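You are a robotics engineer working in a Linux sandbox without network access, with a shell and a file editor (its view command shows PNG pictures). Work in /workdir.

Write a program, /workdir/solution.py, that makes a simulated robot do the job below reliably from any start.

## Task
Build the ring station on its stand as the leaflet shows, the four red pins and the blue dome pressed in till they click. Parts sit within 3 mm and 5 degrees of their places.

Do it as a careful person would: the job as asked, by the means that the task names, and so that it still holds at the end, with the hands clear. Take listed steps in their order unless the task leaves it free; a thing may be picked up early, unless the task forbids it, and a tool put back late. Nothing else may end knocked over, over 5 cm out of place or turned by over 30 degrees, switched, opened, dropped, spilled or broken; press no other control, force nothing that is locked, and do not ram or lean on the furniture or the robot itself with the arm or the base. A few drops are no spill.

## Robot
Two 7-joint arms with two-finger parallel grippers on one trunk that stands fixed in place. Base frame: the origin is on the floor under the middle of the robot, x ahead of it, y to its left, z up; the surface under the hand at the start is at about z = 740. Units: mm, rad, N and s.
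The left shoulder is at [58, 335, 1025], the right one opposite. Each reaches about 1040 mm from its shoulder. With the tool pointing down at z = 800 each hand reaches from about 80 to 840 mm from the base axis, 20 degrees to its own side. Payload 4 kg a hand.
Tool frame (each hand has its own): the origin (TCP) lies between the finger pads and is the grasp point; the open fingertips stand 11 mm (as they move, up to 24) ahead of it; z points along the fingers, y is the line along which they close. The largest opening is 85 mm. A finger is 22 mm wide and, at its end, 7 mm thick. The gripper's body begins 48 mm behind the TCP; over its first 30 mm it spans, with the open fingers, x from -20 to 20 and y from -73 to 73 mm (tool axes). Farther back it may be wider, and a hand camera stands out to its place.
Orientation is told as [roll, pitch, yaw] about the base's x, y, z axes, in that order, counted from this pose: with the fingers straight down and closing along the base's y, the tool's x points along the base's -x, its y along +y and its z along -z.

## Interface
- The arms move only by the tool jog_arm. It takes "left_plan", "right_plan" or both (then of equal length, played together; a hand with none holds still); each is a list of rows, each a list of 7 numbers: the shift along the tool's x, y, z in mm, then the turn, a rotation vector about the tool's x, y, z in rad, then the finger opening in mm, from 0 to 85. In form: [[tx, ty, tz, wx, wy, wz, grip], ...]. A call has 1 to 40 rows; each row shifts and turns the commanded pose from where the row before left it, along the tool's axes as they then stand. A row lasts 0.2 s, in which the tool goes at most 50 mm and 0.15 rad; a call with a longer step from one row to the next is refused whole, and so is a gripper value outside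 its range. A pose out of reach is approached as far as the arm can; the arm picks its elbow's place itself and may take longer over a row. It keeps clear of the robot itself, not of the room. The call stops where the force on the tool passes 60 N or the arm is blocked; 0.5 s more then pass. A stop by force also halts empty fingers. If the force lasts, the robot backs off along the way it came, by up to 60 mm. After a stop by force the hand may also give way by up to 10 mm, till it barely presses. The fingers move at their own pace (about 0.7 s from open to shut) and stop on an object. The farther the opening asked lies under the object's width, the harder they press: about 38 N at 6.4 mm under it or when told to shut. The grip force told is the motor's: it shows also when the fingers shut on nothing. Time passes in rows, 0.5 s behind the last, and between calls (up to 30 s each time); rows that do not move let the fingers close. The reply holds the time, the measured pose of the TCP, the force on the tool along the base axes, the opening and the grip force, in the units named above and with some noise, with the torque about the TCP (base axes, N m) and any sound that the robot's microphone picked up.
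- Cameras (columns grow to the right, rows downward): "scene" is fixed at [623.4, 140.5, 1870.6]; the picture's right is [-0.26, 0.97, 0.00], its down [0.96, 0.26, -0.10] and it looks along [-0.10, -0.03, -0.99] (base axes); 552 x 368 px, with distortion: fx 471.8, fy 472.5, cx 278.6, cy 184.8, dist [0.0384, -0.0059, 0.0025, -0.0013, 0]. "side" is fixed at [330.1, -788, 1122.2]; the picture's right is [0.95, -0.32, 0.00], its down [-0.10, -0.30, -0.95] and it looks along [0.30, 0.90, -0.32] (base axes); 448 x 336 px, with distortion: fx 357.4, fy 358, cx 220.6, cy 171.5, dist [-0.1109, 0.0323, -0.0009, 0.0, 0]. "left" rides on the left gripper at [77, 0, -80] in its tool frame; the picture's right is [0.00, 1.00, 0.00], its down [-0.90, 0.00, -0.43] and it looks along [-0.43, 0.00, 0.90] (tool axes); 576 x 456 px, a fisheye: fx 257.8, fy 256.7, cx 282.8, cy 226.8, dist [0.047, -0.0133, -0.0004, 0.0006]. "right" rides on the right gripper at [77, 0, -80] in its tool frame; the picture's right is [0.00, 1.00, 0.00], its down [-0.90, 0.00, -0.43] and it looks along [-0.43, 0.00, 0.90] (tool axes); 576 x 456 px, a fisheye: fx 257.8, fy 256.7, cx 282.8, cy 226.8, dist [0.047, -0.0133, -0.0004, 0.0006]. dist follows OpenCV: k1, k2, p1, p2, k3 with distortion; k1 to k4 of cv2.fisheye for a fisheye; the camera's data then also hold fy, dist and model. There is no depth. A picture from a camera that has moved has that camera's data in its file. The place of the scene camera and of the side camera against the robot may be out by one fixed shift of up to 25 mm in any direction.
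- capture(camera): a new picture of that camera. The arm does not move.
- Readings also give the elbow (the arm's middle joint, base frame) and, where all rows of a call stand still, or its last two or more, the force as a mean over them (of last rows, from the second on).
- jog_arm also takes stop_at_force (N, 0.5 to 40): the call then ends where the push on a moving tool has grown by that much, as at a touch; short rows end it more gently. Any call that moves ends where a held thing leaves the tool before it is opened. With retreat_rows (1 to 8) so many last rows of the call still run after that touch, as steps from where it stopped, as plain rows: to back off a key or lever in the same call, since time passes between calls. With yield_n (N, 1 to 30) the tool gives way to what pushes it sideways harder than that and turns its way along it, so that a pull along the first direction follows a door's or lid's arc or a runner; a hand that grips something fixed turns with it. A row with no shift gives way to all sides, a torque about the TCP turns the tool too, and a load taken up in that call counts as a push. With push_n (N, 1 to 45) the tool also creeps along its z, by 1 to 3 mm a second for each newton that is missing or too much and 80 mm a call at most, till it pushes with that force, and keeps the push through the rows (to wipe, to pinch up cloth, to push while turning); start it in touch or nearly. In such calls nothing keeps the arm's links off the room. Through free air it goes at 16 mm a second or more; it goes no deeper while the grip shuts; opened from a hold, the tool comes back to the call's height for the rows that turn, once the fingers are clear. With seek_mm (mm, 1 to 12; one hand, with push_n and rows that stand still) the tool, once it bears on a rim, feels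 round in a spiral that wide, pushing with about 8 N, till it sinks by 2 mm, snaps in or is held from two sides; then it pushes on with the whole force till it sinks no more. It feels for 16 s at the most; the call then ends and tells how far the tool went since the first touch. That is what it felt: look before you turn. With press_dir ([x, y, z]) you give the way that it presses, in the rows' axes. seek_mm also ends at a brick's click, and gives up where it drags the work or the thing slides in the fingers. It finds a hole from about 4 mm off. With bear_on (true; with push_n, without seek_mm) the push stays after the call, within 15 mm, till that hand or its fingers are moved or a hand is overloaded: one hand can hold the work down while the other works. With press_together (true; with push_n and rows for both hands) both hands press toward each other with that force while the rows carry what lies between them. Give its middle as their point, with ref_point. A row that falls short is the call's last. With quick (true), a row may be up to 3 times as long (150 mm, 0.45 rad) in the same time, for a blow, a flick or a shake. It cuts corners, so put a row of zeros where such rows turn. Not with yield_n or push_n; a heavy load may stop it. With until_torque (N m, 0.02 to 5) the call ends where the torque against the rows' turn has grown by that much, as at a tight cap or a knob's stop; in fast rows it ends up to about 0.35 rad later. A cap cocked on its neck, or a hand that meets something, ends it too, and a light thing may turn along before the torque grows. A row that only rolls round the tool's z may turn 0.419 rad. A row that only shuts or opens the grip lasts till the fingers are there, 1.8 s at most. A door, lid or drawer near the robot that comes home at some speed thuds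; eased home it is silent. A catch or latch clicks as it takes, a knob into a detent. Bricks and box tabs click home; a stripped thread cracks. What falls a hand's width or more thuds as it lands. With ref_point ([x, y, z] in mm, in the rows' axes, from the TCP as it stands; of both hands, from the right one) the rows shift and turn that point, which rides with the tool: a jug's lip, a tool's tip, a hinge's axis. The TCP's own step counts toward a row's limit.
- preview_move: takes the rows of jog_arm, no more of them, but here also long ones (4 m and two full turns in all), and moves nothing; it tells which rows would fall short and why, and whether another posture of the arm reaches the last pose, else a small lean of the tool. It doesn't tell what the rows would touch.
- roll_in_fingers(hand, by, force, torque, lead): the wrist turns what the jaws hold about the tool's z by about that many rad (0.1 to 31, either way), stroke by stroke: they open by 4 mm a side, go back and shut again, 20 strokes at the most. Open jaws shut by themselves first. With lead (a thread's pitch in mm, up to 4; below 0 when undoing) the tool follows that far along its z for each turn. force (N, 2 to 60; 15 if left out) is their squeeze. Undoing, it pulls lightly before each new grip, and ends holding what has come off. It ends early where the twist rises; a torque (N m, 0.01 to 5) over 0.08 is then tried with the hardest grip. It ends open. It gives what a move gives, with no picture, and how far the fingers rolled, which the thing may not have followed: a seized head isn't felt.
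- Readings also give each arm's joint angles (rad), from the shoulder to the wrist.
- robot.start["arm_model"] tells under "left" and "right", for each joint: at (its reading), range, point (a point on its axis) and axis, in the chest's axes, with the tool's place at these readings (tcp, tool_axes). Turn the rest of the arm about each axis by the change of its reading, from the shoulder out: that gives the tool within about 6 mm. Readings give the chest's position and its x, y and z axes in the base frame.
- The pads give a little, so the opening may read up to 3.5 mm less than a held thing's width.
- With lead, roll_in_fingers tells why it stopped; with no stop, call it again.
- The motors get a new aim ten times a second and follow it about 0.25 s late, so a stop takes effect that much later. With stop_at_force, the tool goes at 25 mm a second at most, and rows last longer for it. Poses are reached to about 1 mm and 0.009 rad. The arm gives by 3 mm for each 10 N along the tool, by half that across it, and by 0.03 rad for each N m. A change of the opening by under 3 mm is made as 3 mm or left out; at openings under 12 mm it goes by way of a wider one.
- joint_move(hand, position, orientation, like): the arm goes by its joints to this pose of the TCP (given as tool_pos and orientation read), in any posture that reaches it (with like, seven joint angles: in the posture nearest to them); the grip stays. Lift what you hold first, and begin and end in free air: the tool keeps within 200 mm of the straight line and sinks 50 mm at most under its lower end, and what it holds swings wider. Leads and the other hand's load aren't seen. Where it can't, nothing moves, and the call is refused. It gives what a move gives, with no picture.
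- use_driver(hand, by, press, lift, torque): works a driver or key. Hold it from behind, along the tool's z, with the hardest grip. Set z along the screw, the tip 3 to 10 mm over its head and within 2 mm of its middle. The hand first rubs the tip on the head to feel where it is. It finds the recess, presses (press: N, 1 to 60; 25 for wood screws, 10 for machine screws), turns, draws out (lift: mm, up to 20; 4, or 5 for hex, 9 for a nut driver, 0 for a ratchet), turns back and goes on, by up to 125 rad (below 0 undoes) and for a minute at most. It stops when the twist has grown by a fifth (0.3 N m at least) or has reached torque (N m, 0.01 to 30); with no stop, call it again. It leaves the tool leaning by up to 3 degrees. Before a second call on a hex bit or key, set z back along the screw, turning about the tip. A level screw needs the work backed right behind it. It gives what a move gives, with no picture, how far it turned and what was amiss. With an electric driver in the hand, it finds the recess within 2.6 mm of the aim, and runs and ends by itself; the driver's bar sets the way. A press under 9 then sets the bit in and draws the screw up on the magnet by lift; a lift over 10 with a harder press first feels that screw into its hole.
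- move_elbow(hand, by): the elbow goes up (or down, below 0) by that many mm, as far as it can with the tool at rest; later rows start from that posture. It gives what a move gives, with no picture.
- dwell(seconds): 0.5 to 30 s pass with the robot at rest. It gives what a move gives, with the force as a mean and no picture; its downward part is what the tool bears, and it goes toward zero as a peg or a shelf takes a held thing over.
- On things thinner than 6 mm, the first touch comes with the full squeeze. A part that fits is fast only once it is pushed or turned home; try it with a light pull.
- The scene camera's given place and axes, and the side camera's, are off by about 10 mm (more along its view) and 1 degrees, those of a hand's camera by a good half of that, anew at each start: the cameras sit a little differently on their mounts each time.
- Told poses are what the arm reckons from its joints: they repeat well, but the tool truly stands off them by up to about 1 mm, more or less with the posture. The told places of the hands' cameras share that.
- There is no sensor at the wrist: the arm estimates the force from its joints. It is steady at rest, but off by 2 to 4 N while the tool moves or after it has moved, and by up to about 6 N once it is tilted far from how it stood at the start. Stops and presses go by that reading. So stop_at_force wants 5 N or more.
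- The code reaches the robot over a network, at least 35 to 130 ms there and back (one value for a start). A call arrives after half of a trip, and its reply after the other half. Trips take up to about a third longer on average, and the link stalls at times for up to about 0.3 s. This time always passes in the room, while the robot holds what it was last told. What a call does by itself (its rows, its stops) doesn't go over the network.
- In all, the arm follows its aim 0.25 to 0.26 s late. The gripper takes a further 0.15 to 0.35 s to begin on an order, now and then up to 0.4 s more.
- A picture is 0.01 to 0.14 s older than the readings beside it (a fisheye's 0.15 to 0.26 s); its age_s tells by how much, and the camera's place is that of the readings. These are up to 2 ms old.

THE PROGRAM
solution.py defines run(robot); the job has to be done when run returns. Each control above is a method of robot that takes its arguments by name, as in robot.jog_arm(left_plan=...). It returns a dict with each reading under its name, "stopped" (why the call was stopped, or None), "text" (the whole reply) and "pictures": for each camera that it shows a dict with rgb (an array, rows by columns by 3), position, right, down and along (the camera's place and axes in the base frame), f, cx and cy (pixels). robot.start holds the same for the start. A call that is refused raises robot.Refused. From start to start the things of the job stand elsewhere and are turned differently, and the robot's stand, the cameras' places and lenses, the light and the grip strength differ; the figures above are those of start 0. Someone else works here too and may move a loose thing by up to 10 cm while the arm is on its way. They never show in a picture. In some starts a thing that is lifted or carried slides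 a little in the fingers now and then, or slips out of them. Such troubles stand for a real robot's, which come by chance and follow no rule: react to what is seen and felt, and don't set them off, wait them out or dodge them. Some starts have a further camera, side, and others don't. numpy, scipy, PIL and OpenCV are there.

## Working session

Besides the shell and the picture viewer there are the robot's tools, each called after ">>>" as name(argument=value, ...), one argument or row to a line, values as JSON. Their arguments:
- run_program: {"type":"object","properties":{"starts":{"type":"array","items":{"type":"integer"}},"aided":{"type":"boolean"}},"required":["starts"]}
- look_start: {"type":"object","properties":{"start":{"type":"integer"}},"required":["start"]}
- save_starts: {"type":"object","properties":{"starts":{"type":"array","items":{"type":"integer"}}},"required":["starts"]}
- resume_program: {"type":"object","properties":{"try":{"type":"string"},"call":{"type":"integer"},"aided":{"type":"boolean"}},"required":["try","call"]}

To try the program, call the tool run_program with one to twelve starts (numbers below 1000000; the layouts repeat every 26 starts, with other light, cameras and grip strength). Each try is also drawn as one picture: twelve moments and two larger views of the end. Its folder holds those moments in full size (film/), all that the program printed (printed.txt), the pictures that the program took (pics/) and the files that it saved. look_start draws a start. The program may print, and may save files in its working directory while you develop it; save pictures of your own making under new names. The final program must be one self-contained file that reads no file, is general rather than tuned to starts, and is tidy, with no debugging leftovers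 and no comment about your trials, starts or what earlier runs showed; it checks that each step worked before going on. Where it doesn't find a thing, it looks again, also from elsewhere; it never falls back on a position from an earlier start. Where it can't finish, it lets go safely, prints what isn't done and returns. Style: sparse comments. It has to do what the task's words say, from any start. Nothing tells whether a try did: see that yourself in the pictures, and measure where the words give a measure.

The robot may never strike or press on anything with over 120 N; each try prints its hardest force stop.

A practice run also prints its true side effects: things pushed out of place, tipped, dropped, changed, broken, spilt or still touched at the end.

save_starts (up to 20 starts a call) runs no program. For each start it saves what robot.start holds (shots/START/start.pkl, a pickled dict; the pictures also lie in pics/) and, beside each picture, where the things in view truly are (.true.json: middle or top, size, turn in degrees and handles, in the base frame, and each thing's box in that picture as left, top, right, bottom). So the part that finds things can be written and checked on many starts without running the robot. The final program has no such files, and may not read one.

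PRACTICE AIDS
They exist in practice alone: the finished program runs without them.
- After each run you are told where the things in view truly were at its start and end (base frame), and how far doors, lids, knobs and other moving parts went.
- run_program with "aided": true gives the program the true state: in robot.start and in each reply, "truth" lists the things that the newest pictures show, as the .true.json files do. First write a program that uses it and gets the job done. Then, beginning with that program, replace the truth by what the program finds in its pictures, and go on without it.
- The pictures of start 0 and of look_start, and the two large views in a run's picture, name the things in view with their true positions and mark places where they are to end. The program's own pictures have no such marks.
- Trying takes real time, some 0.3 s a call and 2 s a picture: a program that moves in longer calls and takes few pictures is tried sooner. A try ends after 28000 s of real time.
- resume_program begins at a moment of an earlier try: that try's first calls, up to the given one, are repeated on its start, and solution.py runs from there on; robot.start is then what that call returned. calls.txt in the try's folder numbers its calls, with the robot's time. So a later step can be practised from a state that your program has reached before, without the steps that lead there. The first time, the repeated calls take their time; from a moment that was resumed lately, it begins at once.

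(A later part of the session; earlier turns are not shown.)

```bash
cd /workdir && ls && wc -l src/*.py && cat src/a_base.py src/dev.py src/b_arm.py
```

```text
base.py
devlib.py
dset.py
geo1.py
geo2.py
geo3.py
geo4.py
geo5.py
geo6.py
geolib.py
mont.py
pics
runs
shots
sim.py
solution.py
src
start0
t1.py
t10.py
t2.py
t3.py
t4.py
t5.py
t6.py
t7.py
t8.py
t9.py
tr.py
v
   90 src/a_base.py
  143 src/b_arm.py
   86 src/c_shape.py
  130 src/d_view.py
    2 src/dev.py
  142 src/e_kit.py
   74 src/f_kind.py
  168 src/g_cell.py
  180 src/h_eyes.py
  108 src/i_plan.py
   40 src/run_data.py
   18 src/run_t.py
 1181 total
"""Builds the ring station: grey ring, white ring, pins, spoke cross, drum, dome."""
import collections
import functools
import itertools

import cv2
import numpy as np
from scipy.ndimage import map_coordinates
from scipy.optimize import least_squares
from scipy.spatial.transform import Rotation

X, Y, Z = np.eye(3)
DOWN = np.diag([-1.0, 1.0, -1.0])
TURN = 2 * np.pi


class Trouble(Exception):
    """A step did not work."""


# ---------------------------------------------------------------- poses

def unit(v):
    v = np.asarray(v, float)
    return v / np.maximum(np.linalg.norm(v, axis=-1, keepdims=True), 1e-12)


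def rot(v):
    return cv2.Rodrigues(np.asarray(v, float))[0]


def rotvec(R):
    return Rotation.from_matrix(R).as_rotvec()


def pose(p=(0, 0, 0), R=np.eye(3)):
    T = np.eye(4)
    T[:3, :3], T[:3, 3] = R, p
    return T


def spin(v):
    return pose(R=rot(v))


def inv(T):
    return pose(-T[:3, :3].T @ T[:3, 3], T[:3, :3].T)


def carry(T, points):
    return np.asarray(points, float) @ T[:3, :3].T + T[:3, 3]


def nudged(T, d):
    """T shifted by d[:3] and turned by d[3:] about its origin, in the outer axes."""
    return pose(T[:3, 3] + d[:3], rot(d[3:6]) @ T[:3, :3])


def offset(A, B):
    return np.r_[B[:3, 3] - A[:3, 3], rotvec(B[:3, :3] @ A[:3, :3].T)]


def between(A, B, step=40.0):
    """Poses from A (left out) to B, near enough to each other for one row each."""
    d = offset(A, B)
    n = int(np.ceil(max(np.linalg.norm(d[:3]) / step, np.linalg.norm(d[3:]) / 0.1) - 1e-3))
    return [nudged(A, d * (i + 1) / n) for i in range(n)]


def raised(T, dz):
    return pose(dz * Z) @ T


def heading(v):
    return np.arctan2(v[1], v[0])


def wrap(a, period=TURN):
    return (a + period / 2) % period - period / 2


def polar(radius, angle, z=0.0):
    radius, angle, z = np.broadcast_arrays(radius, angle, z)
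    return np.stack([radius * np.cos(angle), radius * np.sin(angle), z], -1).astype(float)


def hand_pose(p, yaw=0.0, lean=(0, 0, 0)):
    return pose(p, rot(lean) @ rot(yaw * Z) @ DOWN)


def log(*a):  # DEV
    print(*[np.round(x, 2).tolist() if isinstance(x, (np.ndarray, float, np.floating)) else x for x in a], flush=True)  # DEV
# ---------------------------------------------------------------- arms

class Chain:
    """Kinematics of one arm."""

    def __init__(self, model, chest):
        self.at = np.array(model["at"])
        self.limit = np.array(model["range"])
        self.point = np.array(model["point"]) + chest
        self.axis = unit(model["axis"])
        self.tool = pose(np.array(model["tcp"]) + chest, np.array(model["tool_axes"]).T)
        self.shoulder, elbow, wrist = self.point[[1, 3, 5]]
        self.span = np.linalg.norm(elbow - self.shoulder) + np.linalg.norm(wrist - elbow)
        self.wrist = carry(inv(self.tool), wrist)

    def forward(self, q):
        R, t, axes, points = np.eye(3), np.zeros(3), [], []
        for axis, point, angle in zip(self.axis, self.point, q - self.at):
            axes.append(R @ axis)
            points.append(R @ point + t)
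            step = rot(axes[-1] * angle)
            R, t = step @ R, step @ (t - points[-1]) + points[-1]
        T = pose(t, R) @ self.tool
        return T, np.vstack([np.cross(axes, T[:3, 3] - np.array(points)).T, np.transpose(axes)])

    def slack(self, T):
        """How much farther the wrist could go from the shoulder."""
        return self.span - np.linalg.norm(carry(T, self.wrist) - self.shoulder)

    def drawn_in(self, T):
        """T, shifted toward the shoulder if it is out of reach."""
        back = unit((self.shoulder - carry(T, self.wrist)) * [1, 1, 0])
        return pose(1.15 * max(0, 7 - self.slack(T)) * back) @ T

    def solve(self, T, swivel):
        q = np.array([0, 0.8, swivel, 1.2, 0, 1.1, 0])
        q[0] = heading(carry(T, self.wrist) - self.shoulder) * self.axis[0, 2]
        now, J = self.forward(q)
        q[6] = offset(now, T)[3:] @ J[3:, 6]
        free, weight = [0, 1, 3, 4, 5, 6], np.array([1, 1, 1, 200, 200, 200])
        for _ in range(40):
            now, J = self.forward(q)
            miss = offset(now, T) * weight
            if np.abs(miss).max() < 0.1:
                return wrap(q)
            J = J[:, free] * weight[:, None]
            step = np.linalg.solve(J.T @ J + 20 * np.eye(6), J.T @ miss)
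            q[free] += step / max(1, np.abs(step).max() / 0.4)
            q[3] = max(q[3], 0.1)
        return None

    def posture(self, T):
        """Joint angles for T with the elbow high, the wrist bent and room left in every joint."""
        if self.slack(T) < 6:
            return None
        q = self.solve(T, 0)
        room = q is not None and (q > self.limit[:, 0] + 0.2).all() and (q < self.limit[:, 1] - 0.2).all()
        return q if room and q[5] > 0.3 and abs(q[6]) < 2.75 else None


class Arm:
    def __init__(self, robot, side):
        self.robot, self.side = robot, side
        self.sign = 1 if side == "left" else -1
        start = robot.start
        self.chain = Chain(start["arm_model"][side], np.array(start["chest position"]))
        self.mount = np.eye(4)
        self.grip, self.balance = 85.0, np.zeros(3)
        self.part, self.held = None, None
        self.read(start)
        self.aim = self.at.copy()

    def read(self, reply):
        def value(name):
            return np.array(reply[f"{self.side}_{name}"], float)
        turn = Rotation.from_euler("xyz", value("orientation")).as_matrix()
        self.at = pose(value("tool_pos"), turn @ DOWN)
        self.force, self.q = value("contact_force"), value("joint angles")
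        self.opening, self.squeeze = float(value("opening")), float(value("gripper_force"))
        self.text, self.stopped = reply["text"], reply.get("stopped")

    def body(self):
        """Points of the hand and of what it holds, in the tool's frame."""
        return body_points(self.opening, self.part and self.part.kind, self.held)

    def jog(self, rows, **options):
        reply = self.robot.jog_arm(**{self.side + "_plan": rows}, **options)
        self.read(reply)
        return reply

    def follow(self, path, rest=0, **options):
        """Goes through the poses; returns False if it was stopped or fell short."""
        self.stopped = None
        for first in range(0, len(path), 36):
            stops = [self.aim] + path[first:first + 36]
            steps = [inv(a) @ b for a, b in zip(stops, stops[1:])]
            rows = [[*step[:3, 3], *rotvec(step[:3, :3]), self.grip] for step in steps]
            reply = self.jog(np.array(rows + [[0] * 6 + [self.grip]] * rest).tolist(), **options)
            if reply["stopped"] or "out of reach" in self.text:
                self.aim = self.at.copy()
                return False
            self.aim = stops[-1].copy()
        return True

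    def through(self, *poses):
        return self.follow([P for A, B in zip((self.aim, *poses), poses) for P in between(A, B)])

    def line(self, T, step=40.0, **options):
        start, d = self.aim, offset(self.aim, T)
        if self.follow(between(start, T, step), **options):
            return True
        share = (self.at[:3, 3] - start[:3, 3]) @ d[:3] / max(d[:3] @ d[:3], 1e-6)
        halt = nudged(start, d * share)
        if np.abs(offset(halt, self.at) / [3, 3, 3, 0.02, 0.02, 0.02]).max() < 1:
            self.aim = halt
        return False

    def shift(self, v, **options):
        return self.line(pose(v) @ self.aim, **options)

    def swing(self, T, q):
        """Move through free air by the joints, into a posture like q."""
        angles = Rotation.from_matrix(T[:3, :3] @ DOWN).as_euler("xyz")
        try:
            self.read(self.robot.joint_move(hand=self.side, position=T[:3, 3].tolist(),
                                            orientation=angles.tolist(), like=q.tolist()))
        except self.robot.Refused as why:
            raise Trouble(f"move refused: {why}")
        self.aim = T.copy()
        if np.linalg.norm(offset(T, self.at)[:3]) > 6:
            self.aim = self.at.copy()
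            return False
        return True

    def fingers(self, opening):
        if opening != self.grip:
            self.grip = float(opening)
            self.jog([[0.0] * 6 + [self.grip]] * 2)

    def pause(self, seconds=0.5):
        self.read(self.robot.dwell(seconds=seconds))
```

```bash
cd /workdir && cat src/c_shape.py src/d_view.py
```

```text
# ---------------------------------------------------------------- shapes

def spaced(a, b, gap):
    """Middles of the pieces of the line a-b."""
    a, b = np.asarray(a, float), np.asarray(b, float)
    n = max(1, round(np.linalg.norm(b - a) / gap))
    return a + np.outer((np.arange(n) + 0.5) / n, b - a)


def circle(radius, n, start=0.0, end=TURN):
    return polar(radius, np.linspace(start, end, n + 1))[:, :2]


def rectangle(x, y):
    return np.array([[-x, -y], [x, -y], [x, y], [-x, y]]) / 2


class Shape:
    """Edge samples (place, direction, both faces' normals, is it sharp) and surface points."""

    def __init__(self, gap=2.0):
        self.gap = gap
        self.edges, self.skin = np.zeros((0, 13)), np.zeros((0, 3))

    def edge(self, places, direction, first, second, sharp):
        columns = np.broadcast_arrays(places, direction, first, second)
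        self.edges = np.vstack([self.edges, np.c_[(*columns, np.full(len(places), sharp))]])

    def ring(self, at, radius, first, second, sharp=True):
        angle = np.linspace(0, TURN, max(12, round(TURN * radius / self.gap)), endpoint=False)
        self.edge(at + polar(radius, angle), polar(1, angle + TURN / 4),
                  polar(first[0], angle, first[1]), polar(second[0], angle, second[1]), sharp)
        return self

    def hole(self, at, radius):
        return self.ring(np.array(at, float), radius, (0, 1), (0, 1))

    def lathe(self, profile, at=(0, 0, 0), facets=36):
        """Solid of revolution; the profile (radius, height) runs upward along the outside."""
        profile, at = np.array(profile, float), np.array(at, float)
        ways = unit(np.diff(profile, axis=0))
        normals = ways[:, ::-1] * [1, -1]
        angle = np.linspace(0, TURN, facets, endpoint=False)
        for i, (way, normal) in enumerate(zip(ways, normals)):
            if i:
                self.ring(at + profile[i, 1] * Z, profile[i, 0], normals[i - 1], normal, way @ ways[i - 1] < 0.5)
            for r, z in spaced(profile[i], profile[i + 1], self.gap):
                around = np.linspace(0, TURN, int(TURN * r / self.gap) + 3)
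                self.skin = np.vstack([self.skin, at + polar(r, around, z)])
                if normal[0] > 0.05:
                    self.edge(at + polar(r, angle, z), polar(way[0], angle, way[1]),
                              polar(normal[0], angle - np.pi / facets, normal[1]),
                              polar(normal[0], angle + np.pi / facets, normal[1]), False)
        return self

    def prism(self, outline, low, high):
        """Upright prism over a counter-clockwise outline."""
        corners = np.c_[outline, np.zeros(len(outline))]
        ways = unit(np.roll(corners, -1, 0) - corners)
        normals = np.cross(ways, Z)
        levels = np.linspace(low, high, int((high - low) / self.gap) + 2)
        skin = [self.skin]
        for i, corner in enumerate(corners):
            places = spaced(corner, corners[(i + 1) % len(corners)], self.gap)
            self.edge(places + high * Z, ways[i], normals[i], Z, True)
            self.edge(places + low * Z, ways[i], normals[i], -Z, True)
            if ways[i] @ ways[i - 1] < 0.8:
                self.edge(spaced(corner + low * Z, corner + high * Z, self.gap), Z,
                          normals[i - 1], normals[i], True)
            skin += [places + level * Z for level in levels]
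        grid = itertools.product(*(np.arange(a, b, self.gap) for a, b in zip(outline.min(0), outline.max(0))))
        border = outline.astype(np.float32)
        face = np.array([(*p, 0) for p in grid if cv2.pointPolygonTest(border, p, False) >= 0])
        self.skin = np.vstack(skin + [face + high * Z, face + low * Z])
        return self

    def seen_from(self, eye):
        edges = self.edges
        toward = unit(eye - edges[:, :3])
        first, second = (toward * edges[:, 6:9]).sum(1), (toward * edges[:, 9:12]).sum(1)
        outline = first * second < 0
        crease = (edges[:, 12] > 0) & (first > 0) & (second > 0)
        keep = outline | crease
        return edges[keep, :3], edges[keep, 3:6], outline[keep]


# ---------------------------------------------------------------- pictures

class View:
    """A hand camera's picture, with the camera's pose."""

    def __init__(self, picture, mount=np.eye(4)):
        axes = np.column_stack([picture[name] for name in ("right", "down", "along")])
        self.told = pose(picture["position"], Rotation.from_matrix(axes).as_matrix())
        self.pose = self.told @ mount
        self.focal = np.array([picture["f"], picture["fy"]])
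        self.centre = np.array([picture["cx"], picture["cy"]])
        self.lens = np.r_[np.array(picture["dist"])[::-1], 1]
        self.rgb = cv2.GaussianBlur(picture["rgb"].astype(np.float32), (0, 0), 0.7)
        self.balance = np.zeros(3)
        self.size = np.array(self.rgb.shape[1::-1])
        self.depth = np.full(self.size[::-1] // 2 + 1, 1e4, np.float32)
        light = cv2.GaussianBlur(self.rgb.mean(2), (0, 0), 5)[..., None] + 25
        mixed = self.rgb @ np.float32([[0.3, 0.7, 0.4], [0.5, -0.7, 0.4], [0.2, 0, -0.8]])
        self.slopes = [cv2.Sobel(mixed, -1, *way, scale=0.125) / light for way in ((1, 0), (0, 1))]

    def project(self, points):
        p = carry(inv(self.pose), points)
        radius = np.hypot(p[..., 0], p[..., 1]) + 1e-9
        angle = np.arctan2(radius, p[..., 2])
        bent = angle * np.polyval(self.lens, np.minimum(angle, 1.5) ** 2)
        return p[..., :2] * (bent / radius)[..., None] * self.focal + self.centre

    def rays(self, pixels):
        p = (np.asarray(pixels, float) - self.centre) / self.focal
        angle = bent = np.linalg.norm(p, axis=-1, keepdims=True) + 1e-9
        for _ in range(6):
            angle = bent / np.polyval(self.lens, angle ** 2)
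        return np.concatenate([p / bent * np.sin(angle), np.cos(angle)], -1) @ self.pose[:3, :3].T

    def framed(self, pixels):
        inside = ((pixels > 3) & (pixels < self.size - 4)).all(-1)
        return inside & (np.linalg.norm(pixels - self.centre, axis=-1) < 0.485 * self.size[0])

    def depths(self, points, spread=3):
        """Coarse depth picture of surface points."""
        pixels = self.project(points)
        keep = ((pixels > 0) & (pixels < self.size)).all(1)
        column, row = (pixels[keep] // 2).astype(int).T
        depth = np.full_like(self.depth, 1e4)
        np.minimum.at(depth, (row, column), np.linalg.norm(points[keep] - self.pose[:3, 3], axis=1))
        return cv2.erode(depth, np.ones((spread, spread), np.uint8))

    def cover(self, points, spread=3):
        self.depth = np.minimum(self.depth, self.depths(points, spread))

    def sees(self, points, depth=None):
        pixels = self.project(points)
        cell = (np.clip(pixels, 0, self.size - 1) // 2).astype(int)
        nearest = (self.depth if depth is None else depth)[cell[..., 1], cell[..., 0]]
        return self.framed(pixels) & (np.linalg.norm(points - self.pose[:3, 3], axis=-1) < nearest + 9)

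    def tints(self, points):
        """Blueness, lack of green and brightness at the points, all as logarithms."""
        red, green, blue = np.log(sample(self.rgb, self.project(points)) + 8).T
        return np.stack([blue - red, (red + blue) / 2 - green, green], -1) - self.balance

    def edges(self, shape, T, reach):
        """For each visible edge sample: the picture's edges across it, and how the pose moves it."""
        places, ways, outline = shape.seen_from(carry(inv(T), self.pose[:3, 3]))
        places, ways = carry(T, places), ways @ T[:3, :3].T
        keep = self.sees(places, np.minimum(self.depth, self.depths(carry(T, shape.skin)) + 6))
        keep &= np.abs((unit(places - self.pose[:3, 3]) * ways).sum(1)) < 0.95
        if keep.sum() < 3:
            return None
        places, ways, pixels = places[keep], ways[keep], self.project(places[keep])
        moves = np.stack([self.project(places + 0.1 * axis) - pixels for axis in np.eye(3)], -1) * 10
        along = unit(np.einsum("nij,nj->ni", moves, ways))
        across = along[:, ::-1] * [1, -1]
        push = np.einsum("ni,nij->nj", across, moves)
        steps = np.arange(-reach, reach + 1.0)
        line = pixels[:, None] + steps[:, None] * across[:, None]
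        du, dv = (sample(slope, line) for slope in self.slopes)
        strong, astray = (np.linalg.norm(du * way[:, None, :1] + dv * way[:, None, 1:], axis=2)
                          for way in (across, along))
        before, middle, after = strong[:, :-2], strong[:, 1:-1], strong[:, 2:]
        peak = (middle > before) & (middle >= after) & (middle > 1.5 * astray[:, 1:-1])
        found = steps[1:-1] + np.clip((before - after) / (2 * (before + after - 2 * middle) - 1e-9), -0.5, 0.5)
        worth = peak * middle ** 2 / (middle ** 2 + 0.035 ** 2)
        best = np.argsort(-worth, axis=1)[:, :4]
        return (np.c_[push, np.cross(places - T[:3, 3], push)], np.take_along_axis(found, best, 1),
                np.take_along_axis(worth, best, 1), outline[keep], carry(inv(T), places))


def sample(image, pixels):
    return np.stack([map_coordinates(image[..., i], [pixels[..., 1], pixels[..., 0]], order=1, mode="nearest")
                     for i in range(3)], -1)


def ramp(value, low, high):
    return np.clip((value - low) / (high - low), 0, 1)


def paints(tints):
    """How grey or white, how red and how blue; the tints count from the plate's."""
    blueness, no_green = tints[..., 0], tints[..., 1]
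    return np.stack([ramp(blueness, -0.58, -0.42) * ramp(blueness, 0.5, 0.3) * ramp(abs(no_green), 0.17, 0.09),
                     ramp(no_green, 0.04, 0.16) * ramp(blueness, -0.3, -0.6),
                     ramp(blueness, 0.2, 0.5) * ramp(blueness / 2 + no_green, 0.1, 0.28)], -1)


class Fit:
    """Pose of a shape from its edges in some views, near a guess with the given spread."""

    def __init__(self, views, shape, guess, spread, reaches=(6, 4), start=None):
        self.pose, self.score, self.count = guess if start is None else start, 0.0, 0
        prior = np.diag(np.asarray(spread, float) ** -2) if np.ndim(spread) == 1 else spread
        self.firmness = prior
        for reach in reaches:
            found = [edges for edges in (view.edges(shape, self.pose, reach) for view in views) if edges]
            if not found:
                self.score = 0.0
                return
            J, where, worth, outline, _ = (np.concatenate(part) for part in zip(*found))
            away, step = offset(guess, self.pose), np.zeros(6)
            for width in np.geomspace(reach / 2.5, 0.7, 14):
                miss = where - (J @ step)[:, None]
                vote = worth * np.exp(-0.5 * (miss / width) ** 2)
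                weight = 0.4 * vote / (vote.sum(1, keepdims=True) + 0.3) / max(width, 1) ** 2
                self.firmness = J.T @ (J * weight.sum(1, keepdims=True)) + prior
                step += np.linalg.solve(self.firmness, J.T @ (weight * miss).sum(1) - prior @ (away + step))
            self.pose = nudged(self.pose, step)
            hits = (worth * np.exp(-0.5 * (miss / 0.9) ** 2)).max(1)
            self.score, self.count = float(np.average(hits, weights=1 + outline)), len(hits)
```

```bash
cd /workdir && cat src/e_kit.py src/f_kind.py
```

```text
# ---------------------------------------------------------------- the kit
# Heights are in the stand's frame, whose origin is the middle of the plate's top.

BRICK, RING, SOCKET = 12.8, 80.0, np.radians(34)
BOARD, TABLE, SEAT, POST_TIP, STUD_TIP = -12.8, -21.8, 19.2, 46.2, 65.6
PIN_SHAFT, PIN_HEAD, DRUM_HIGH, DOME_HIGH = 33.0, 12.8, 25.6, 22.6
BOARD_MIDDLE, BOARD_HALF = np.array([5.0, 0.0]), np.array([150.0, 420.0])
TABLE_SPAN = np.array([[-425.0, -600.0], [380.0, 600.0]])
QUARTERS = np.arange(4) * TURN / 4


def stand_shape():
    shape = Shape().prism(rectangle(192, 192), BOARD, 0)
    for angle in (np.arange(8) + 0.5) * TURN / 8:
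        shape.lathe([(7.8, 0), (7.8, SEAT), (2.4, SEAT), (2.4, POST_TIP - 2), (1.6, POST_TIP), (0, POST_TIP)],
                    polar(RING, angle), 24)
    for at in polar(RING, QUARTERS + SOCKET):
        shape.lathe([(7.9, 0), (7.9, SEAT), (0, SEAT)], at, 24).hole(at + SEAT * Z, 2.5)
    shape.lathe([(11.9, 0), (11.9, SEAT), (0, SEAT)]).prism(rectangle(7.8, 7.8), SEAT, 57.3)
    return shape.lathe([(2.4, 57.3), (2.4, STUD_TIP - 1), (1.5, STUD_TIP), (0, STUD_TIP)], facets=24)


def beam_shape(pin_hole):
    half = np.radians(44.8)
    outline = np.vstack([circle(88, 60, -half, half), circle(72, 54, half, -half)])
    shape = Shape().prism(outline - [RING, 0], 0, BRICK)
    for at in polar(RING, [-TURN / 16, TURN / 16, pin_hole], BRICK):
        shape.hole(at - RING * X, 2.75)
    return shape


def cross_shape():
    arm = np.array([[12, -12, 0], [12, -8, 0], [68, -8, 0], [68, 8, 0], [12, 8, 0]])
    shape = Shape().prism(np.vstack([arm @ rot(a * Z).T for a in QUARTERS])[:, :2], 0, BRICK)
    for turn in (rot(a * Z) for a in QUARTERS):
        shape.edge(spaced([4.2, -4, BRICK], [4.2, 4, BRICK], 1) @ turn.T, turn @ Y, Z, Z, True)
    return shape


def drum_shape():
    shape = Shape(1.5).lathe([(0, 0), (20, 0), (20, DRUM_HIGH), (0, DRUM_HIGH)], facets=48)
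    for height in (9.4, 16.2):
        shape.ring(height * Z, 20, (1, 0), (1, 0))
    return shape.hole(DRUM_HIGH * Z, 5.7)


def dome_shape():
    cap = circle(1, 11, 0, TURN / 4) * [15.8, 11.4] + [0, DOME_HIGH - 11.4]
    return Shape(1.5).lathe([(0, 0), (15.8, 0), *cap], facets=48)


def pin_shape():
    return Shape(1.2).lathe([(0, -PIN_SHAFT), (1.2, -PIN_SHAFT), (2.5, 2.6 - PIN_SHAFT), (2.5, 0),
                             (6.9, 0), (6.9, PIN_HEAD), (0, PIN_HEAD)])


def scenery():
    """Surface points of the pin block and the leaflet, and of the board's top."""
    rim = box_points(np.array([[*(BOARD_MIDDLE - BOARD_HALF), BOARD, *(BOARD_MIDDLE + BOARD_HALF), BOARD]]), 2)
    block = Shape(2).prism(rectangle(92, 92) + [75, -335], BOARD, 23).skin
    leaflet = Shape(3).prism(rectangle(345, 424) + [172, 0], -2, 0).skin
    return np.vstack([block, carry(pose([158, 0, -18], rot(-0.955 * Y)), leaflet)]), rim


# ---------------------------------------------------------------- the gripper

CAMERA = pose([77, 0, -80], np.column_stack([Y, unit([-0.902, 0, -0.4316]), unit([-0.4316, 0, 0.902])]))


def fingertip(opening):
    return np.sqrt(57 ** 2 - (opening / 2 - 6.3) ** 2) - 33


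def finger_boxes(opening):
    tip, side = fingertip(opening), opening / 2
    one = np.array([[-11, side, tip - 38, 11, side + 7.5, tip],
                    [-8, side + 7, tip - 38, 8, side + 13, tip - 9],
                    [-14, side + 1, tip - 62, 14, side + 32, tip - 39],
                    [-20, side, -60, 20, side + 16, tip - 42],
                    [-20, 0, -85, 20, max(66, side + 31), -48]])
    return np.vstack([one, one[:, [0, 4, 2, 3, 1, 5]] * [1, -1, 1, 1, -1, 1]])


def hand_boxes(opening):
    return np.vstack([finger_boxes(opening), [[-38, -45, -140, 38, 45, -72], [-48, -48, -330, 88, 48, -138],
                                              [58, -16, -108, 102, 16, -68], [-62, -25, -125, -30, 25, -80]]])


def box_points(boxes, gap):
    points = []
    for box in boxes:
        ticks = [np.linspace(a, b, int((b - a) / gap) + 2) for a, b in zip(box[:3], box[3:])]
        grid = np.stack(np.meshgrid(*ticks), -1).reshape(-1, 3)
        points.append(grid[((grid == box[:3]) | (grid == box[3:])).any(1)])
    return np.vstack(points)


@functools.lru_cache(None)
def hand_points(opening):
    boxes = hand_boxes(opening)
    return np.vstack([box_points(boxes[[0, 1, 5, 6]], 2.5), box_points(boxes, 9)])


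def body_points(opening, kind=None, held=None):
    hand = hand_points(int(np.clip(opening, 0, 85)))
    return np.vstack([hand, carry(held, kind.shape.skin[::3])]) if kind else hand


class Ground:
    """Height map, in 1 mm cells, of the table and what is on it."""
    CORNER, SIZE = np.array([100, -800]), (1100, 1600)

    def __init__(self, heights):
        self.heights = heights

    @classmethod
    def bare(cls, stand):
        grid = np.moveaxis(np.indices(cls.SIZE), 0, -1) + cls.CORNER
        local = (grid - stand[:2, 3]) @ stand[:2, :2]
        on_board = (np.abs(local - BOARD_MIDDLE) < BOARD_HALF).all(-1)
        in_wall = (local > TABLE_SPAN[1] - 20).any(-1)
        return cls(np.float32(stand[2, 3] + np.where(on_board, BOARD, TABLE) + 1000 * in_wall))

    def cells(self, points):
        cells = np.clip(np.round(points[..., :2] - self.CORNER), 0, np.array(self.SIZE) - 1).astype(int)
        return cells[..., 0], cells[..., 1]

    def under(self, points):
        return self.heights[self.cells(points)]

    def plus(self, points, margin):
        """With these surface points on it, widened by the margin."""
        layer = np.zeros_like(self.heights)
        np.maximum.at(layer, self.cells(points), points[:, 2])
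        disc = cv2.getStructuringElement(cv2.MORPH_ELLIPSE, (2 * margin + 1,) * 2)
        return Ground(np.maximum(self.heights, cv2.dilate(layer, disc)))

    def gap(self, points):
        """How far the points could sink."""
        return float((points[:, 2] - self.under(points)).min())


# ---------------------------------------------------------------- kinds of parts

PLAIN, RED, BLUE = range(3)
FLAT, TIPPED = (4, 4, 0.8, 0.015, 0.015, 0.15), (4, 4, 3, 0.1, 0.1, 0.15)


class Grasp:
    """The hand's pose on a part: closing along `across`, leaning by `pitch`, its lowest corner over `point`."""

    def __init__(self, point, across, pitch, width, cost, bias=10, frame=np.eye(4)):
        axes = rot(pitch * across) @ np.column_stack([np.cross(Z, across), across, -Z])
        tip = point + 11 * abs(np.sin(pitch)) * Z - bias * pitch * np.cos(pitch) * np.cross(across, Z)
        self.pose = frame @ pose(tip - fingertip(width) * axes[:, 2], axes)
        self.width, self.cost = width, cost


class Kind:
    """A sort of part: its looks, how it may be taken and where it goes."""

    def __init__(self, name, shape, paint, order, places, entry, grasps, lying=np.eye(4), proud=0.0, clicks=False):
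        self.name, self.shape, self.paint, self.places, self.grasps = name, shape, paint, places, grasps
        self.turns = [spin(TURN * i / order * Z) for i in range(order)]
        self.entry, self.proud, self.clicks = entry, proud, clicks
        self.count, self.leeway = len(places), 2.5 if lying[2, 2] < 0.5 else 4.5
        self.lying = raised(lying, -carry(lying, shape.skin)[:, 2].min())
        self.reach = np.linalg.norm(shape.skin, axis=1).max()
        upright = self.lying[2, 2] > 0.9
        self.yaws = [0.0] if upright and order > 4 else np.arange(0, TURN / (order if upright else 1), TURN / 48)


def beam_kind(name, pin_hole, first, height):
    grasps = [Grasp(polar(RING - 0.4, angle, 2) - RING * X, flip * polar(1, angle), pitch, 16.8,
                    3 * abs(angle) + 4 * pitch ** 2)
              for angle in (0, -0.14, 0.14, -0.6, 0.6) for pitch in (0, -0.3, 0.3, -0.55, 0.55) for flip in (1, -1)]
    places = [pose(polar(RING, angle, height), rot(angle * Z)) for angle in QUARTERS + first]
    kind = Kind(name, beam_shape(pin_hole), PLAIN, 1, places, POST_TIP - height, grasps)
    kind.pin_hole = pin_hole
    return kind


def round_grasps(width, height):
    return [Grasp(height * Z, Y, pitch, width, 4 * pitch ** 2) for pitch in (0, -0.25, 0.25, -0.45, 0.45)]


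def make_kinds():
    on_side = spin(-TURN / 4 * Y)
    pin_grasps = [Grasp(np.array([-PIN_HEAD / 2, 0, -5.2]), flip * Y, pitch, 13.8, pitch ** 2, 14, inv(on_side))
                  for pitch in (0, -0.35, 0.35, -0.6, 0.6, -0.78, 0.78, -0.95, 0.95) for flip in (1, -1)]
    cross_grasps = [Grasp(np.array([along, 0, 2]), flip * Y, pitch, 16, 4 * pitch ** 2 + along / 30 + (flip < 0))
                    for along in (30, 50) for pitch in (0, -0.3, 0.3, -0.5, 0.5) for flip in (1, -1)]
    sockets = [pose(at) for at in polar(RING, QUARTERS + SOCKET, SEAT + 2 * BRICK)]
    return [beam_kind("grey beam", SOCKET - TURN / 8, TURN / 8, SEAT),
            beam_kind("white beam", SOCKET, 0, SEAT + BRICK),
            Kind("red pin", pin_shape(), RED, 24, sockets, PIN_SHAFT, pin_grasps, on_side, 14, True),
            Kind("spoke cross", cross_shape(), PLAIN, 4, [pose(SEAT * Z)], STUD_TIP - SEAT, cross_grasps),
            Kind("drum", drum_shape(), PLAIN, 16, [pose((SEAT + BRICK) * Z)], STUD_TIP - SEAT - BRICK,
                 round_grasps(40, 5)),
            Kind("blue dome", dome_shape(), BLUE, 16, [pose((SEAT + BRICK + DRUM_HIGH) * Z)], 8,
                 round_grasps(31.6, 2), clicks=True)]


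class Part:
    def __init__(self, kind, T, spread=TIPPED):
        self.kind, self.pose, self.spread = kind, T, spread

    @property
    def middle(self):
        return carry(self.pose, self.kind.shape.skin.mean(0))

    @property
    def skin(self):
        return carry(self.pose, self.kind.shape.skin)
```

```bash
cd /workdir && cat src/g_cell.py src/h_eyes.py
```

```text
# ---------------------------------------------------------------- the work cell

CALIBRATION_POSES = [(-2.1, 0.1), (-0.8, 0.4), (0.5, -0.35), (1.8, 0), (1, 0.2), (0, -0.2), (-1.3, 0)]
SURVEY_POINTS = [(70, 210), (130, 410), (-70, 420), (-250, 330), (-230, 100)]


class Cell:
    """Both arms, the stand, and what is known to lie around."""

    def __init__(self, robot):
        self.robot = robot
        self.arms = [Arm(robot, "left"), Arm(robot, "right")]
        self.shape, self.stand = stand_shape(), None
        self.scenery, self.board = scenery()
        self.placed = []

    def snap(self, arm):
        arm.pause()
        view = View(self.robot.capture(camera=arm.side)["pictures"][arm.side], arm.mount)
        view.tool = view.told @ inv(CAMERA)
        view.balance = arm.balance
        view.cover(carry(view.tool, box_points(finger_boxes(max(arm.opening, 0)), 1.5)))
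        if self.stand is not None:
            view.cover(carry(self.stand, self.scenery))
        return view

    def find_stand(self, view):
        """The stand in one view, by its four red sockets."""
        red, green, blue = np.moveaxis(view.rgb, 2, 0)
        mask = (red > 2 * green + 5) & (red > 2 * blue) & (red > 50)
        _, _, stats, middles = cv2.connectedComponentsWithStats(np.uint8(mask))
        rays = view.rays(middles[1:][stats[1:, 4] > 12].reshape(-1, 2))
        rays = rays[rays[:, 2] < -0.3]
        eye, rays = view.pose[:3, 3], rays / -rays[:, 2:]
        guesses = []
        for a, b in itertools.permutations(rays, 2):
            height = RING * np.sqrt(2) / np.linalg.norm(b - a)
            middle = (a + b) / 2 + np.cross(Z, b - a) / 2
            yaw = wrap(heading(a - middle) - SOCKET, TURN / 4)
            sockets = middle * height + polar(RING, QUARTERS + SOCKET + yaw)
            miss = np.linalg.norm(sockets[:, None] - rays * height, axis=2).min(1)
            if abs(eye[2] - height - 775) < 45 and (miss < 10).sum() >= 3:
                guesses.append((np.minimum(miss, 12).sum(), pose(eye + middle * height - 13 * Z, rot(yaw * Z))))
        guesses.sort(key=lambda guess: guess[0])
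        fits = [Fit([view], self.shape, T, [6, 6, 8, 0.02, 0.02, 0.04], (12, 7, 4, 3)) for _, T in guesses[:5]]
        best = max(fits, key=lambda fit: fit.score, default=None)
        return best if best and best.score > 0.45 else None

    def locate_stand(self):
        views = [View(self.robot.start["pictures"][arm.side]) for arm in self.arms]
        fits = [fit for fit in map(self.find_stand, views) if fit]
        for arm, y in itertools.product(self.arms, (220, 120)):
            if not fits:
                T = hand_pose([560, y * arm.sign, 1000], np.pi)
                arm.swing(T, arm.chain.posture(T))
                fits = [fit for fit in [self.find_stand(self.snap(arm))] if fit]
        if not fits:
            raise Trouble("the stand is not to be seen")
        self.settle_on(max(fits, key=lambda fit: fit.score).pose)

    def settle_on(self, stand):
        """Takes this as the stand's pose, with the table level under it."""
        self.stand = pose(stand[:3, 3], rot(heading(stand[:3, 0]) * Z))
        self.floor = Ground.bare(self.stand)
        self.fixed = carry(self.stand, np.vstack([self.shape.skin, self.scenery]))
        roof = carry(self.stand, box_points(np.array([[-85, -85, 70, 85, 85, 70]]), 10))
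        self.skyline = self.floor.plus(np.vstack([self.fixed, roof]), 20)
        self.skyline.heights = np.maximum(self.skyline.heights, self.stand[2, 3] + BOARD + DRUM_HIGH)

    def aloft(self, body, T, room=12):
        """T, raised till these points of the hand and its load clear everything."""
        return raised(T, max(0, room - self.skyline.gap(carry(T, body))))

    def travel(self, arm, T, detour=True):
        """Up, across and down to T: in a straight line if the wrist turns little, else by the joints."""
        body = arm.body()
        ends = [self.aloft(body, arm.aim), self.aloft(body, T)]
        first, last = ends
        for _ in range(4):
            first, last = arm.chain.drawn_in(first), arm.chain.drawn_in(last)
            start, goal = arm.chain.solve(first, arm.q[2]), arm.chain.posture(last)
            if goal is None or start is None:
                break
            start[6] = arm.q[6] + wrap(start[6] - arm.q[6])
            straight = np.abs(goal - arm.q)[[2, 4, 6]].max() < 0.6 and arm.q[5] > 0.2
            way = between(first, last, 25) if straight else \
                [arm.chain.forward(start + share * (goal - start))[0] for share in np.linspace(0, 1, 25)]
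            lack = 8 - min(self.skyline.gap(carry(P, body)) for P in way + [last])
            if lack > 200:
                break
            if lack > 0:
                first, last = raised(first, lack + 6), raised(last, lack + 6)
                continue
            if straight:
                done = arm.through(ends[0], first, last, ends[1], T)
            else:
                done = arm.through(ends[0], first) and arm.swing(last, goal) and arm.through(ends[1], T)
            if done:
                return
            log('travel failed', arm.side, straight, arm.q, goal, arm.stopped)  # DEV
            if arm.stopped:
                raise Trouble(f"a move was stopped: {arm.stopped}")
            break
        if not detour:
            raise Trouble("found no way to a pose")
        log('detour', arm.side, T[:3, 3])  # DEV
        hub = hand_pose([430, self.stand[1, 3] / 2 + 230 * arm.sign, 960], np.pi)
        arm.line(self.aloft(body, arm.aim, 40))
        arm.swing(hub, arm.chain.posture(hub))
        self.travel(arm, T, False)

    def make_way(self, arm):
        """Parks the other arm."""
        self.park(self.arms[arm is self.arms[0]])

    def park(self, arm):
        spot = np.array([320, 390 * arm.sign, 940])
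        if np.linalg.norm(arm.aim[:3, 3] - spot) > 20:
            turn = np.clip(-arm.sign * arm.q[6], -2.4, 2.4)
            self.travel(arm, hand_pose(spot, heading(arm.chain.shoulder - spot) + turn))

    def vantage(self, arm, point, distance, turns=(0, 0.8, -0.8, 1.6, -1.6), sway=0.0):
        """The handiest pose from which the camera sees the point from about that far."""
        away = unit((point - arm.chain.shoulder) * [1, 1, 0])
        options = []
        for turn, lean, back in itertools.product(turns, (0, 0.2, 0.4), (0, 30, 60, 100, 160)):
            T = hand_pose((0, 0, 0), heading(-away) + turn, lean * np.cross(away, Z) + sway * away)
            T[:3, 3] = point - carry(T @ CAMERA, distance * Z) - back * away
            T = self.aloft(arm.body(), T)
            slant = np.linalg.norm(unit(carry(T @ CAMERA, 0 * Z) - point)[:2])
            options.append((slant + back / 200 + 0.15 * np.linalg.norm(offset(arm.aim, T)[3:]), T))
        for _, T in sorted(options, key=lambda option: option[0]):
            if arm.chain.slack(T) > 15 and arm.chain.posture(T) is not None:
                return T
        raise Trouble("no place to look from")

    def look(self, arm, point, distance, **options):
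        self.travel(arm, self.vantage(arm, np.array(point, float), distance, **options))
        return self.snap(arm)

    def calibrate(self, arm):
        """Finds how the camera truly sits on the hand, from several views of the stand."""
        seen = []
        for turn, sway in CALIBRATION_POSES:
            view = self.look(arm, self.stand[:3, 3] + 15 * Z, 205, turns=[turn * arm.sign], sway=sway * arm.sign)
            fit = self.find_stand(view)
            if fit:
                seen.append((view, inv(view.pose) @ fit.pose))
            if len(seen) < 4:
                continue

            def misses(x):
                mount, stand = nudged(np.eye(4), x[:6]), nudged(self.stand, x[6:])
                return np.ravel([offset(stand, view.told @ mount @ relative) / [0.3, 0.3, 0.3, 0.002, 0.002, 0.002]
                                 for view, relative in seen])
            answer = least_squares(misses, np.zeros(12), loss="soft_l1", x_scale=[1, 1, 1, 0.01, 0.01, 0.01] * 2)
            if np.sort(np.abs(answer.fun).reshape(-1, 6).max(1))[3] < 2.5:
                arm.mount = nudged(np.eye(4), answer.x[:6])
                arm.stand = nudged(self.stand, answer.x[6:])
                self.settle_on(arm.stand)
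                views, plate = [view for view, _ in seen], carry(arm.stand, polar(45, np.arange(40)))
                for view in views:
                    view.pose = view.told @ arm.mount
                arm.balance += np.median(np.vstack([view.tints(plate[view.sees(plate)]) for view in views]), 0)
                return views
        raise Trouble(f"the {arm.side} camera could not be calibrated")


# ---------------------------------------------------------------- finding parts

def tints_on(views, part):
    """The tints of the part's surface wherever the views show it."""
    skin, found = part.skin, [np.zeros((0, 3))]
    for view in views:
        own = view.depths(skin, 1)
        inner = cv2.erode(np.uint8(cv2.erode(own, np.ones((2, 2))) < 1e4), np.ones((2, 2)))
        shown = skin[view.sees(skin, np.where(inner, np.minimum(view.depth, own - 7), 0))]
        found.append(view.tints(shown))
    return np.vstack(found)


def verdict(views, kind, fit):
    """How well a fit explains the views, by edges and by colour."""
    tints = tints_on(views, Part(kind, fit.pose))
    if len(tints) < 10 or fit.count < 20:
        return 0.0
    return fit.score * float(ramp(paints(tints)[:, kind.paint].mean(), 0.1, 0.45))


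def best_views(views, point, most=3):
    def slant(view):
        ray = view.pose[:3, 3] - point
        return np.linalg.norm(ray) * (np.linalg.norm(ray) / ray[2]) ** 2 * (1 if view.sees(point) else 2)
    views = sorted((view for view in views if view.framed(view.project(point))), key=slant)
    return [view for view in views[:most] if slant(view) < 2.5 * slant(views[0])]


class Overview:
    """The paints on the table from above, put together from some views."""
    CELL = 2.5

    def __init__(self, views, cell):
        self.views, self.floor = views, cell.floor
        ticks = [np.arange(low, high, self.CELL) for low, high in zip(*(cell.stand[:2, 3] + TABLE_SPAN))]
        self.grid = np.dstack([*np.meshgrid(*ticks, indexing="ij"), np.zeros([len(t) for t in ticks])])
        self.grid[..., 2] = cv2.GaussianBlur(np.minimum(cell.floor.under(self.grid), cell.stand[2, 3]), (0, 0), 3) + 11
        self.paints, total = np.zeros_like(self.grid), np.full(self.grid.shape[:2], 1e-12)
        for view in views:
            hidden = np.minimum(view.depth, view.depths(cell.fixed)) - 9
            ray = view.pose[:3, 3] - self.grid
            distance = np.linalg.norm(ray, axis=2)
            shown = ray[..., 2] > 0.5 * distance
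            shown[shown] = view.sees(self.grid[shown], hidden)
            weight = (ray[shown, 2] / distance[shown]) ** 8 / distance[shown] ** 2
            self.paints[shown] += weight[:, None] * paints(view.tints(self.grid[shown]))
            total[shown] += weight
        self.paints = np.float32(self.paints / total[..., None])
        self.erase(carry(cell.stand, cell.shape.skin))

    def footprint(self, points, corner, size, widen=1):
        cells = np.round((points[:, :2] - corner) / self.CELL).astype(int)
        mask = np.zeros(size, np.uint8)
        mask[tuple(np.clip(cells, 0, np.array(size) - 1).T)] = 1
        return cv2.dilate(mask, np.ones((widen, widen), np.uint8)) > 0

    def erase(self, points):
        self.paints[self.footprint(points, self.grid[0, 0, :2], self.grid.shape[:2], 5)] = 0

    def hints(self, kind, lying):
        """Poses at which the paint has the part's outline, the likeliest first."""
        half = int(kind.reach / self.CELL) + 5
        paint, poses, answers = self.paints[..., kind.paint], [], []
        for yaw in kind.yaws:
            poses.append(spin(yaw * Z) @ lying)
            inside, near, far = (self.footprint(carry(poses[-1], kind.shape.skin), -half * self.CELL,
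                                                (2 * half + 1,) * 2, widen) for widen in (1, 3, 7))
            stencil = inside / inside.sum() - (far ^ near) / (far ^ near).sum()
            answers.append(cv2.filter2D(paint, -1, np.float32(stencil)))
        best, which = np.max(answers, 0), np.argmax(answers, 0)
        peaks = np.argwhere((best > 0.25) & (best == cv2.dilate(best, np.ones((7, 7), np.uint8))))
        for i, j in sorted(peaks, key=lambda peak: -best[tuple(peak)])[:24]:
            T = pose(self.grid[i, j]) @ poses[which[i, j]]
            covered = self.footprint(carry(T, kind.shape.skin), self.grid[0, 0, :2], self.grid.shape[:2])
            if self.paints[covered, kind.paint].mean() > 0.25:
                yield T

    def resting(self, kind, T):
        """The ways in which the part may rest there: flat, or tipped over the board's edge."""
        skin = carry(T, kind.shape.skin)
        under = self.floor.under(skin)
        if np.ptp(under) < 1:
            return [(raised(T, -self.floor.gap(skin)), FLAT)]
        slope = np.linalg.lstsq(skin[:, :2] - skin[:, :2].mean(0), under - under.mean(), rcond=None)[0]
        axis = np.cross(unit([*slope, 0]), Z)
        tipped = [nudged(T, np.r_[0, 0, 0, angle * axis]) for angle in (0, 0.15, 0.35)]
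        return [(raised(P, -self.floor.gap(carry(P, kind.shape.skin))), TIPPED) for P in tipped]

    def find(self, kind):
        """Yields parts of this outline, each with the views that show it."""
        for hint in self.hints(kind, kind.lying):
            views = best_views(self.views, hint[:3, 3])
            fit, spread = max(((Fit(views, kind.shape, T, spread, (8, 5, 3)), spread)
                               for T, spread in self.resting(kind, hint)), key=lambda pair: pair[0].score)
            if verdict(views, kind, fit) > 0.45:
                part = Part(kind, fit.pose, spread)
                self.erase(part.skin)
                yield part, views


def hole_depth(views, beam, angle):
    """How much darker the beam's top is at that angle than beside it."""
    points = carry(beam.pose, polar(RING, angle + np.array([0, -0.075, 0.075]), BRICK) - RING * X)
    shades = [view.tints(points)[:, 2] for view in views if view.sees(points).all()]
    return np.median([min(shade[1:]) - shade[0] for shade in shades] or [0])


class Stock(Cell):
    """Keeps track of the loose parts."""

    def __init__(self, robot):
        super().__init__(robot)
        self.kinds = make_kinds()
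        self.loose, self.gone = [], []

    def missing(self, kind):
        held = [arm.part for arm in self.arms if arm.part]
        return kind.count - sum(part.kind is kind for part in self.loose + self.placed + held)

    def take_stock(self, views):
        """Adds the parts in these views that are not known yet."""
        grey, white, pin, cross, drum, dome = self.kinds
        wanted = [kind for kind in (cross, grey, drum, dome, pin)
                  if self.missing(kind) or kind is grey and self.missing(white)]
        if not wanted:
            return
        overview = Overview(views, self)
        for part in self.loose:
            overview.erase(part.skin)
        for kind in wanted:
            for part, shown in overview.find(kind):
                if kind is grey:
                    blueness, _, light = np.median(tints_on(shown, part), 0)
                    holes = hole_depth(shown, part, white.pin_hole) - hole_depth(shown, part, grey.pin_hole)
                    part.kind = white if holes + light - 3 * blueness > 0.7 else grey
                if self.missing(part.kind):
                    self.loose.append(part)
                    log('found', part.kind.name, part.middle)  # DEV

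    def track(self, view):
        """Measures the loose parts near the camera anew; notices those that were moved."""
        for part in list(self.loose):
            distance = np.linalg.norm(part.middle - view.pose[:3, 3])
            if distance > 260 or view.sees(part.skin).mean() < 0.6:
                continue
            fit = Fit([view], part.kind.shape, part.pose, part.spread, (8, 5, 3))
            if verdict([view], part.kind, fit) < 0.4:
                log('lost', part.kind.name, part.middle, fit.score, verdict([view], part.kind, fit))  # DEV
                self.loose.remove(part)
                self.gone.append(part.middle)
            elif distance < 210:
                part.pose = fit.pose
        self.take_stock([view])

    def sweep(self, arm, points):
        self.make_way(arm)
        return [self.look(arm, carry(self.stand, [x, y * arm.sign, -5]), 290, turns=[0]) for x, y in points]

    def survey(self):
        """Finds the stand, calibrates both cameras on it and looks over the table."""
        self.locate_stand()
        views = []
        for arm in self.arms[::-1]:
            self.make_way(arm)
            views += self.calibrate(arm) + self.sweep(arm, SURVEY_POINTS)
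        self.take_stock(views)

    def search(self, kind, again):
        """Looks for a missing part: where things were last seen, then all over the table."""
        while self.gone and self.missing(kind):
            point = self.gone.pop()
            arm = min(self.arms, key=lambda arm: np.linalg.norm(point - arm.chain.shoulder))
            self.make_way(arm)
            self.take_stock([self.look(arm, point, 260, turns=[turn]) for turn in (0.7, -0.7)])
        for arm in self.arms:
            if self.missing(kind):
                self.take_stock(self.sweep(arm, SURVEY_POINTS + polar(45, 2.1 * again)[:2]))
```

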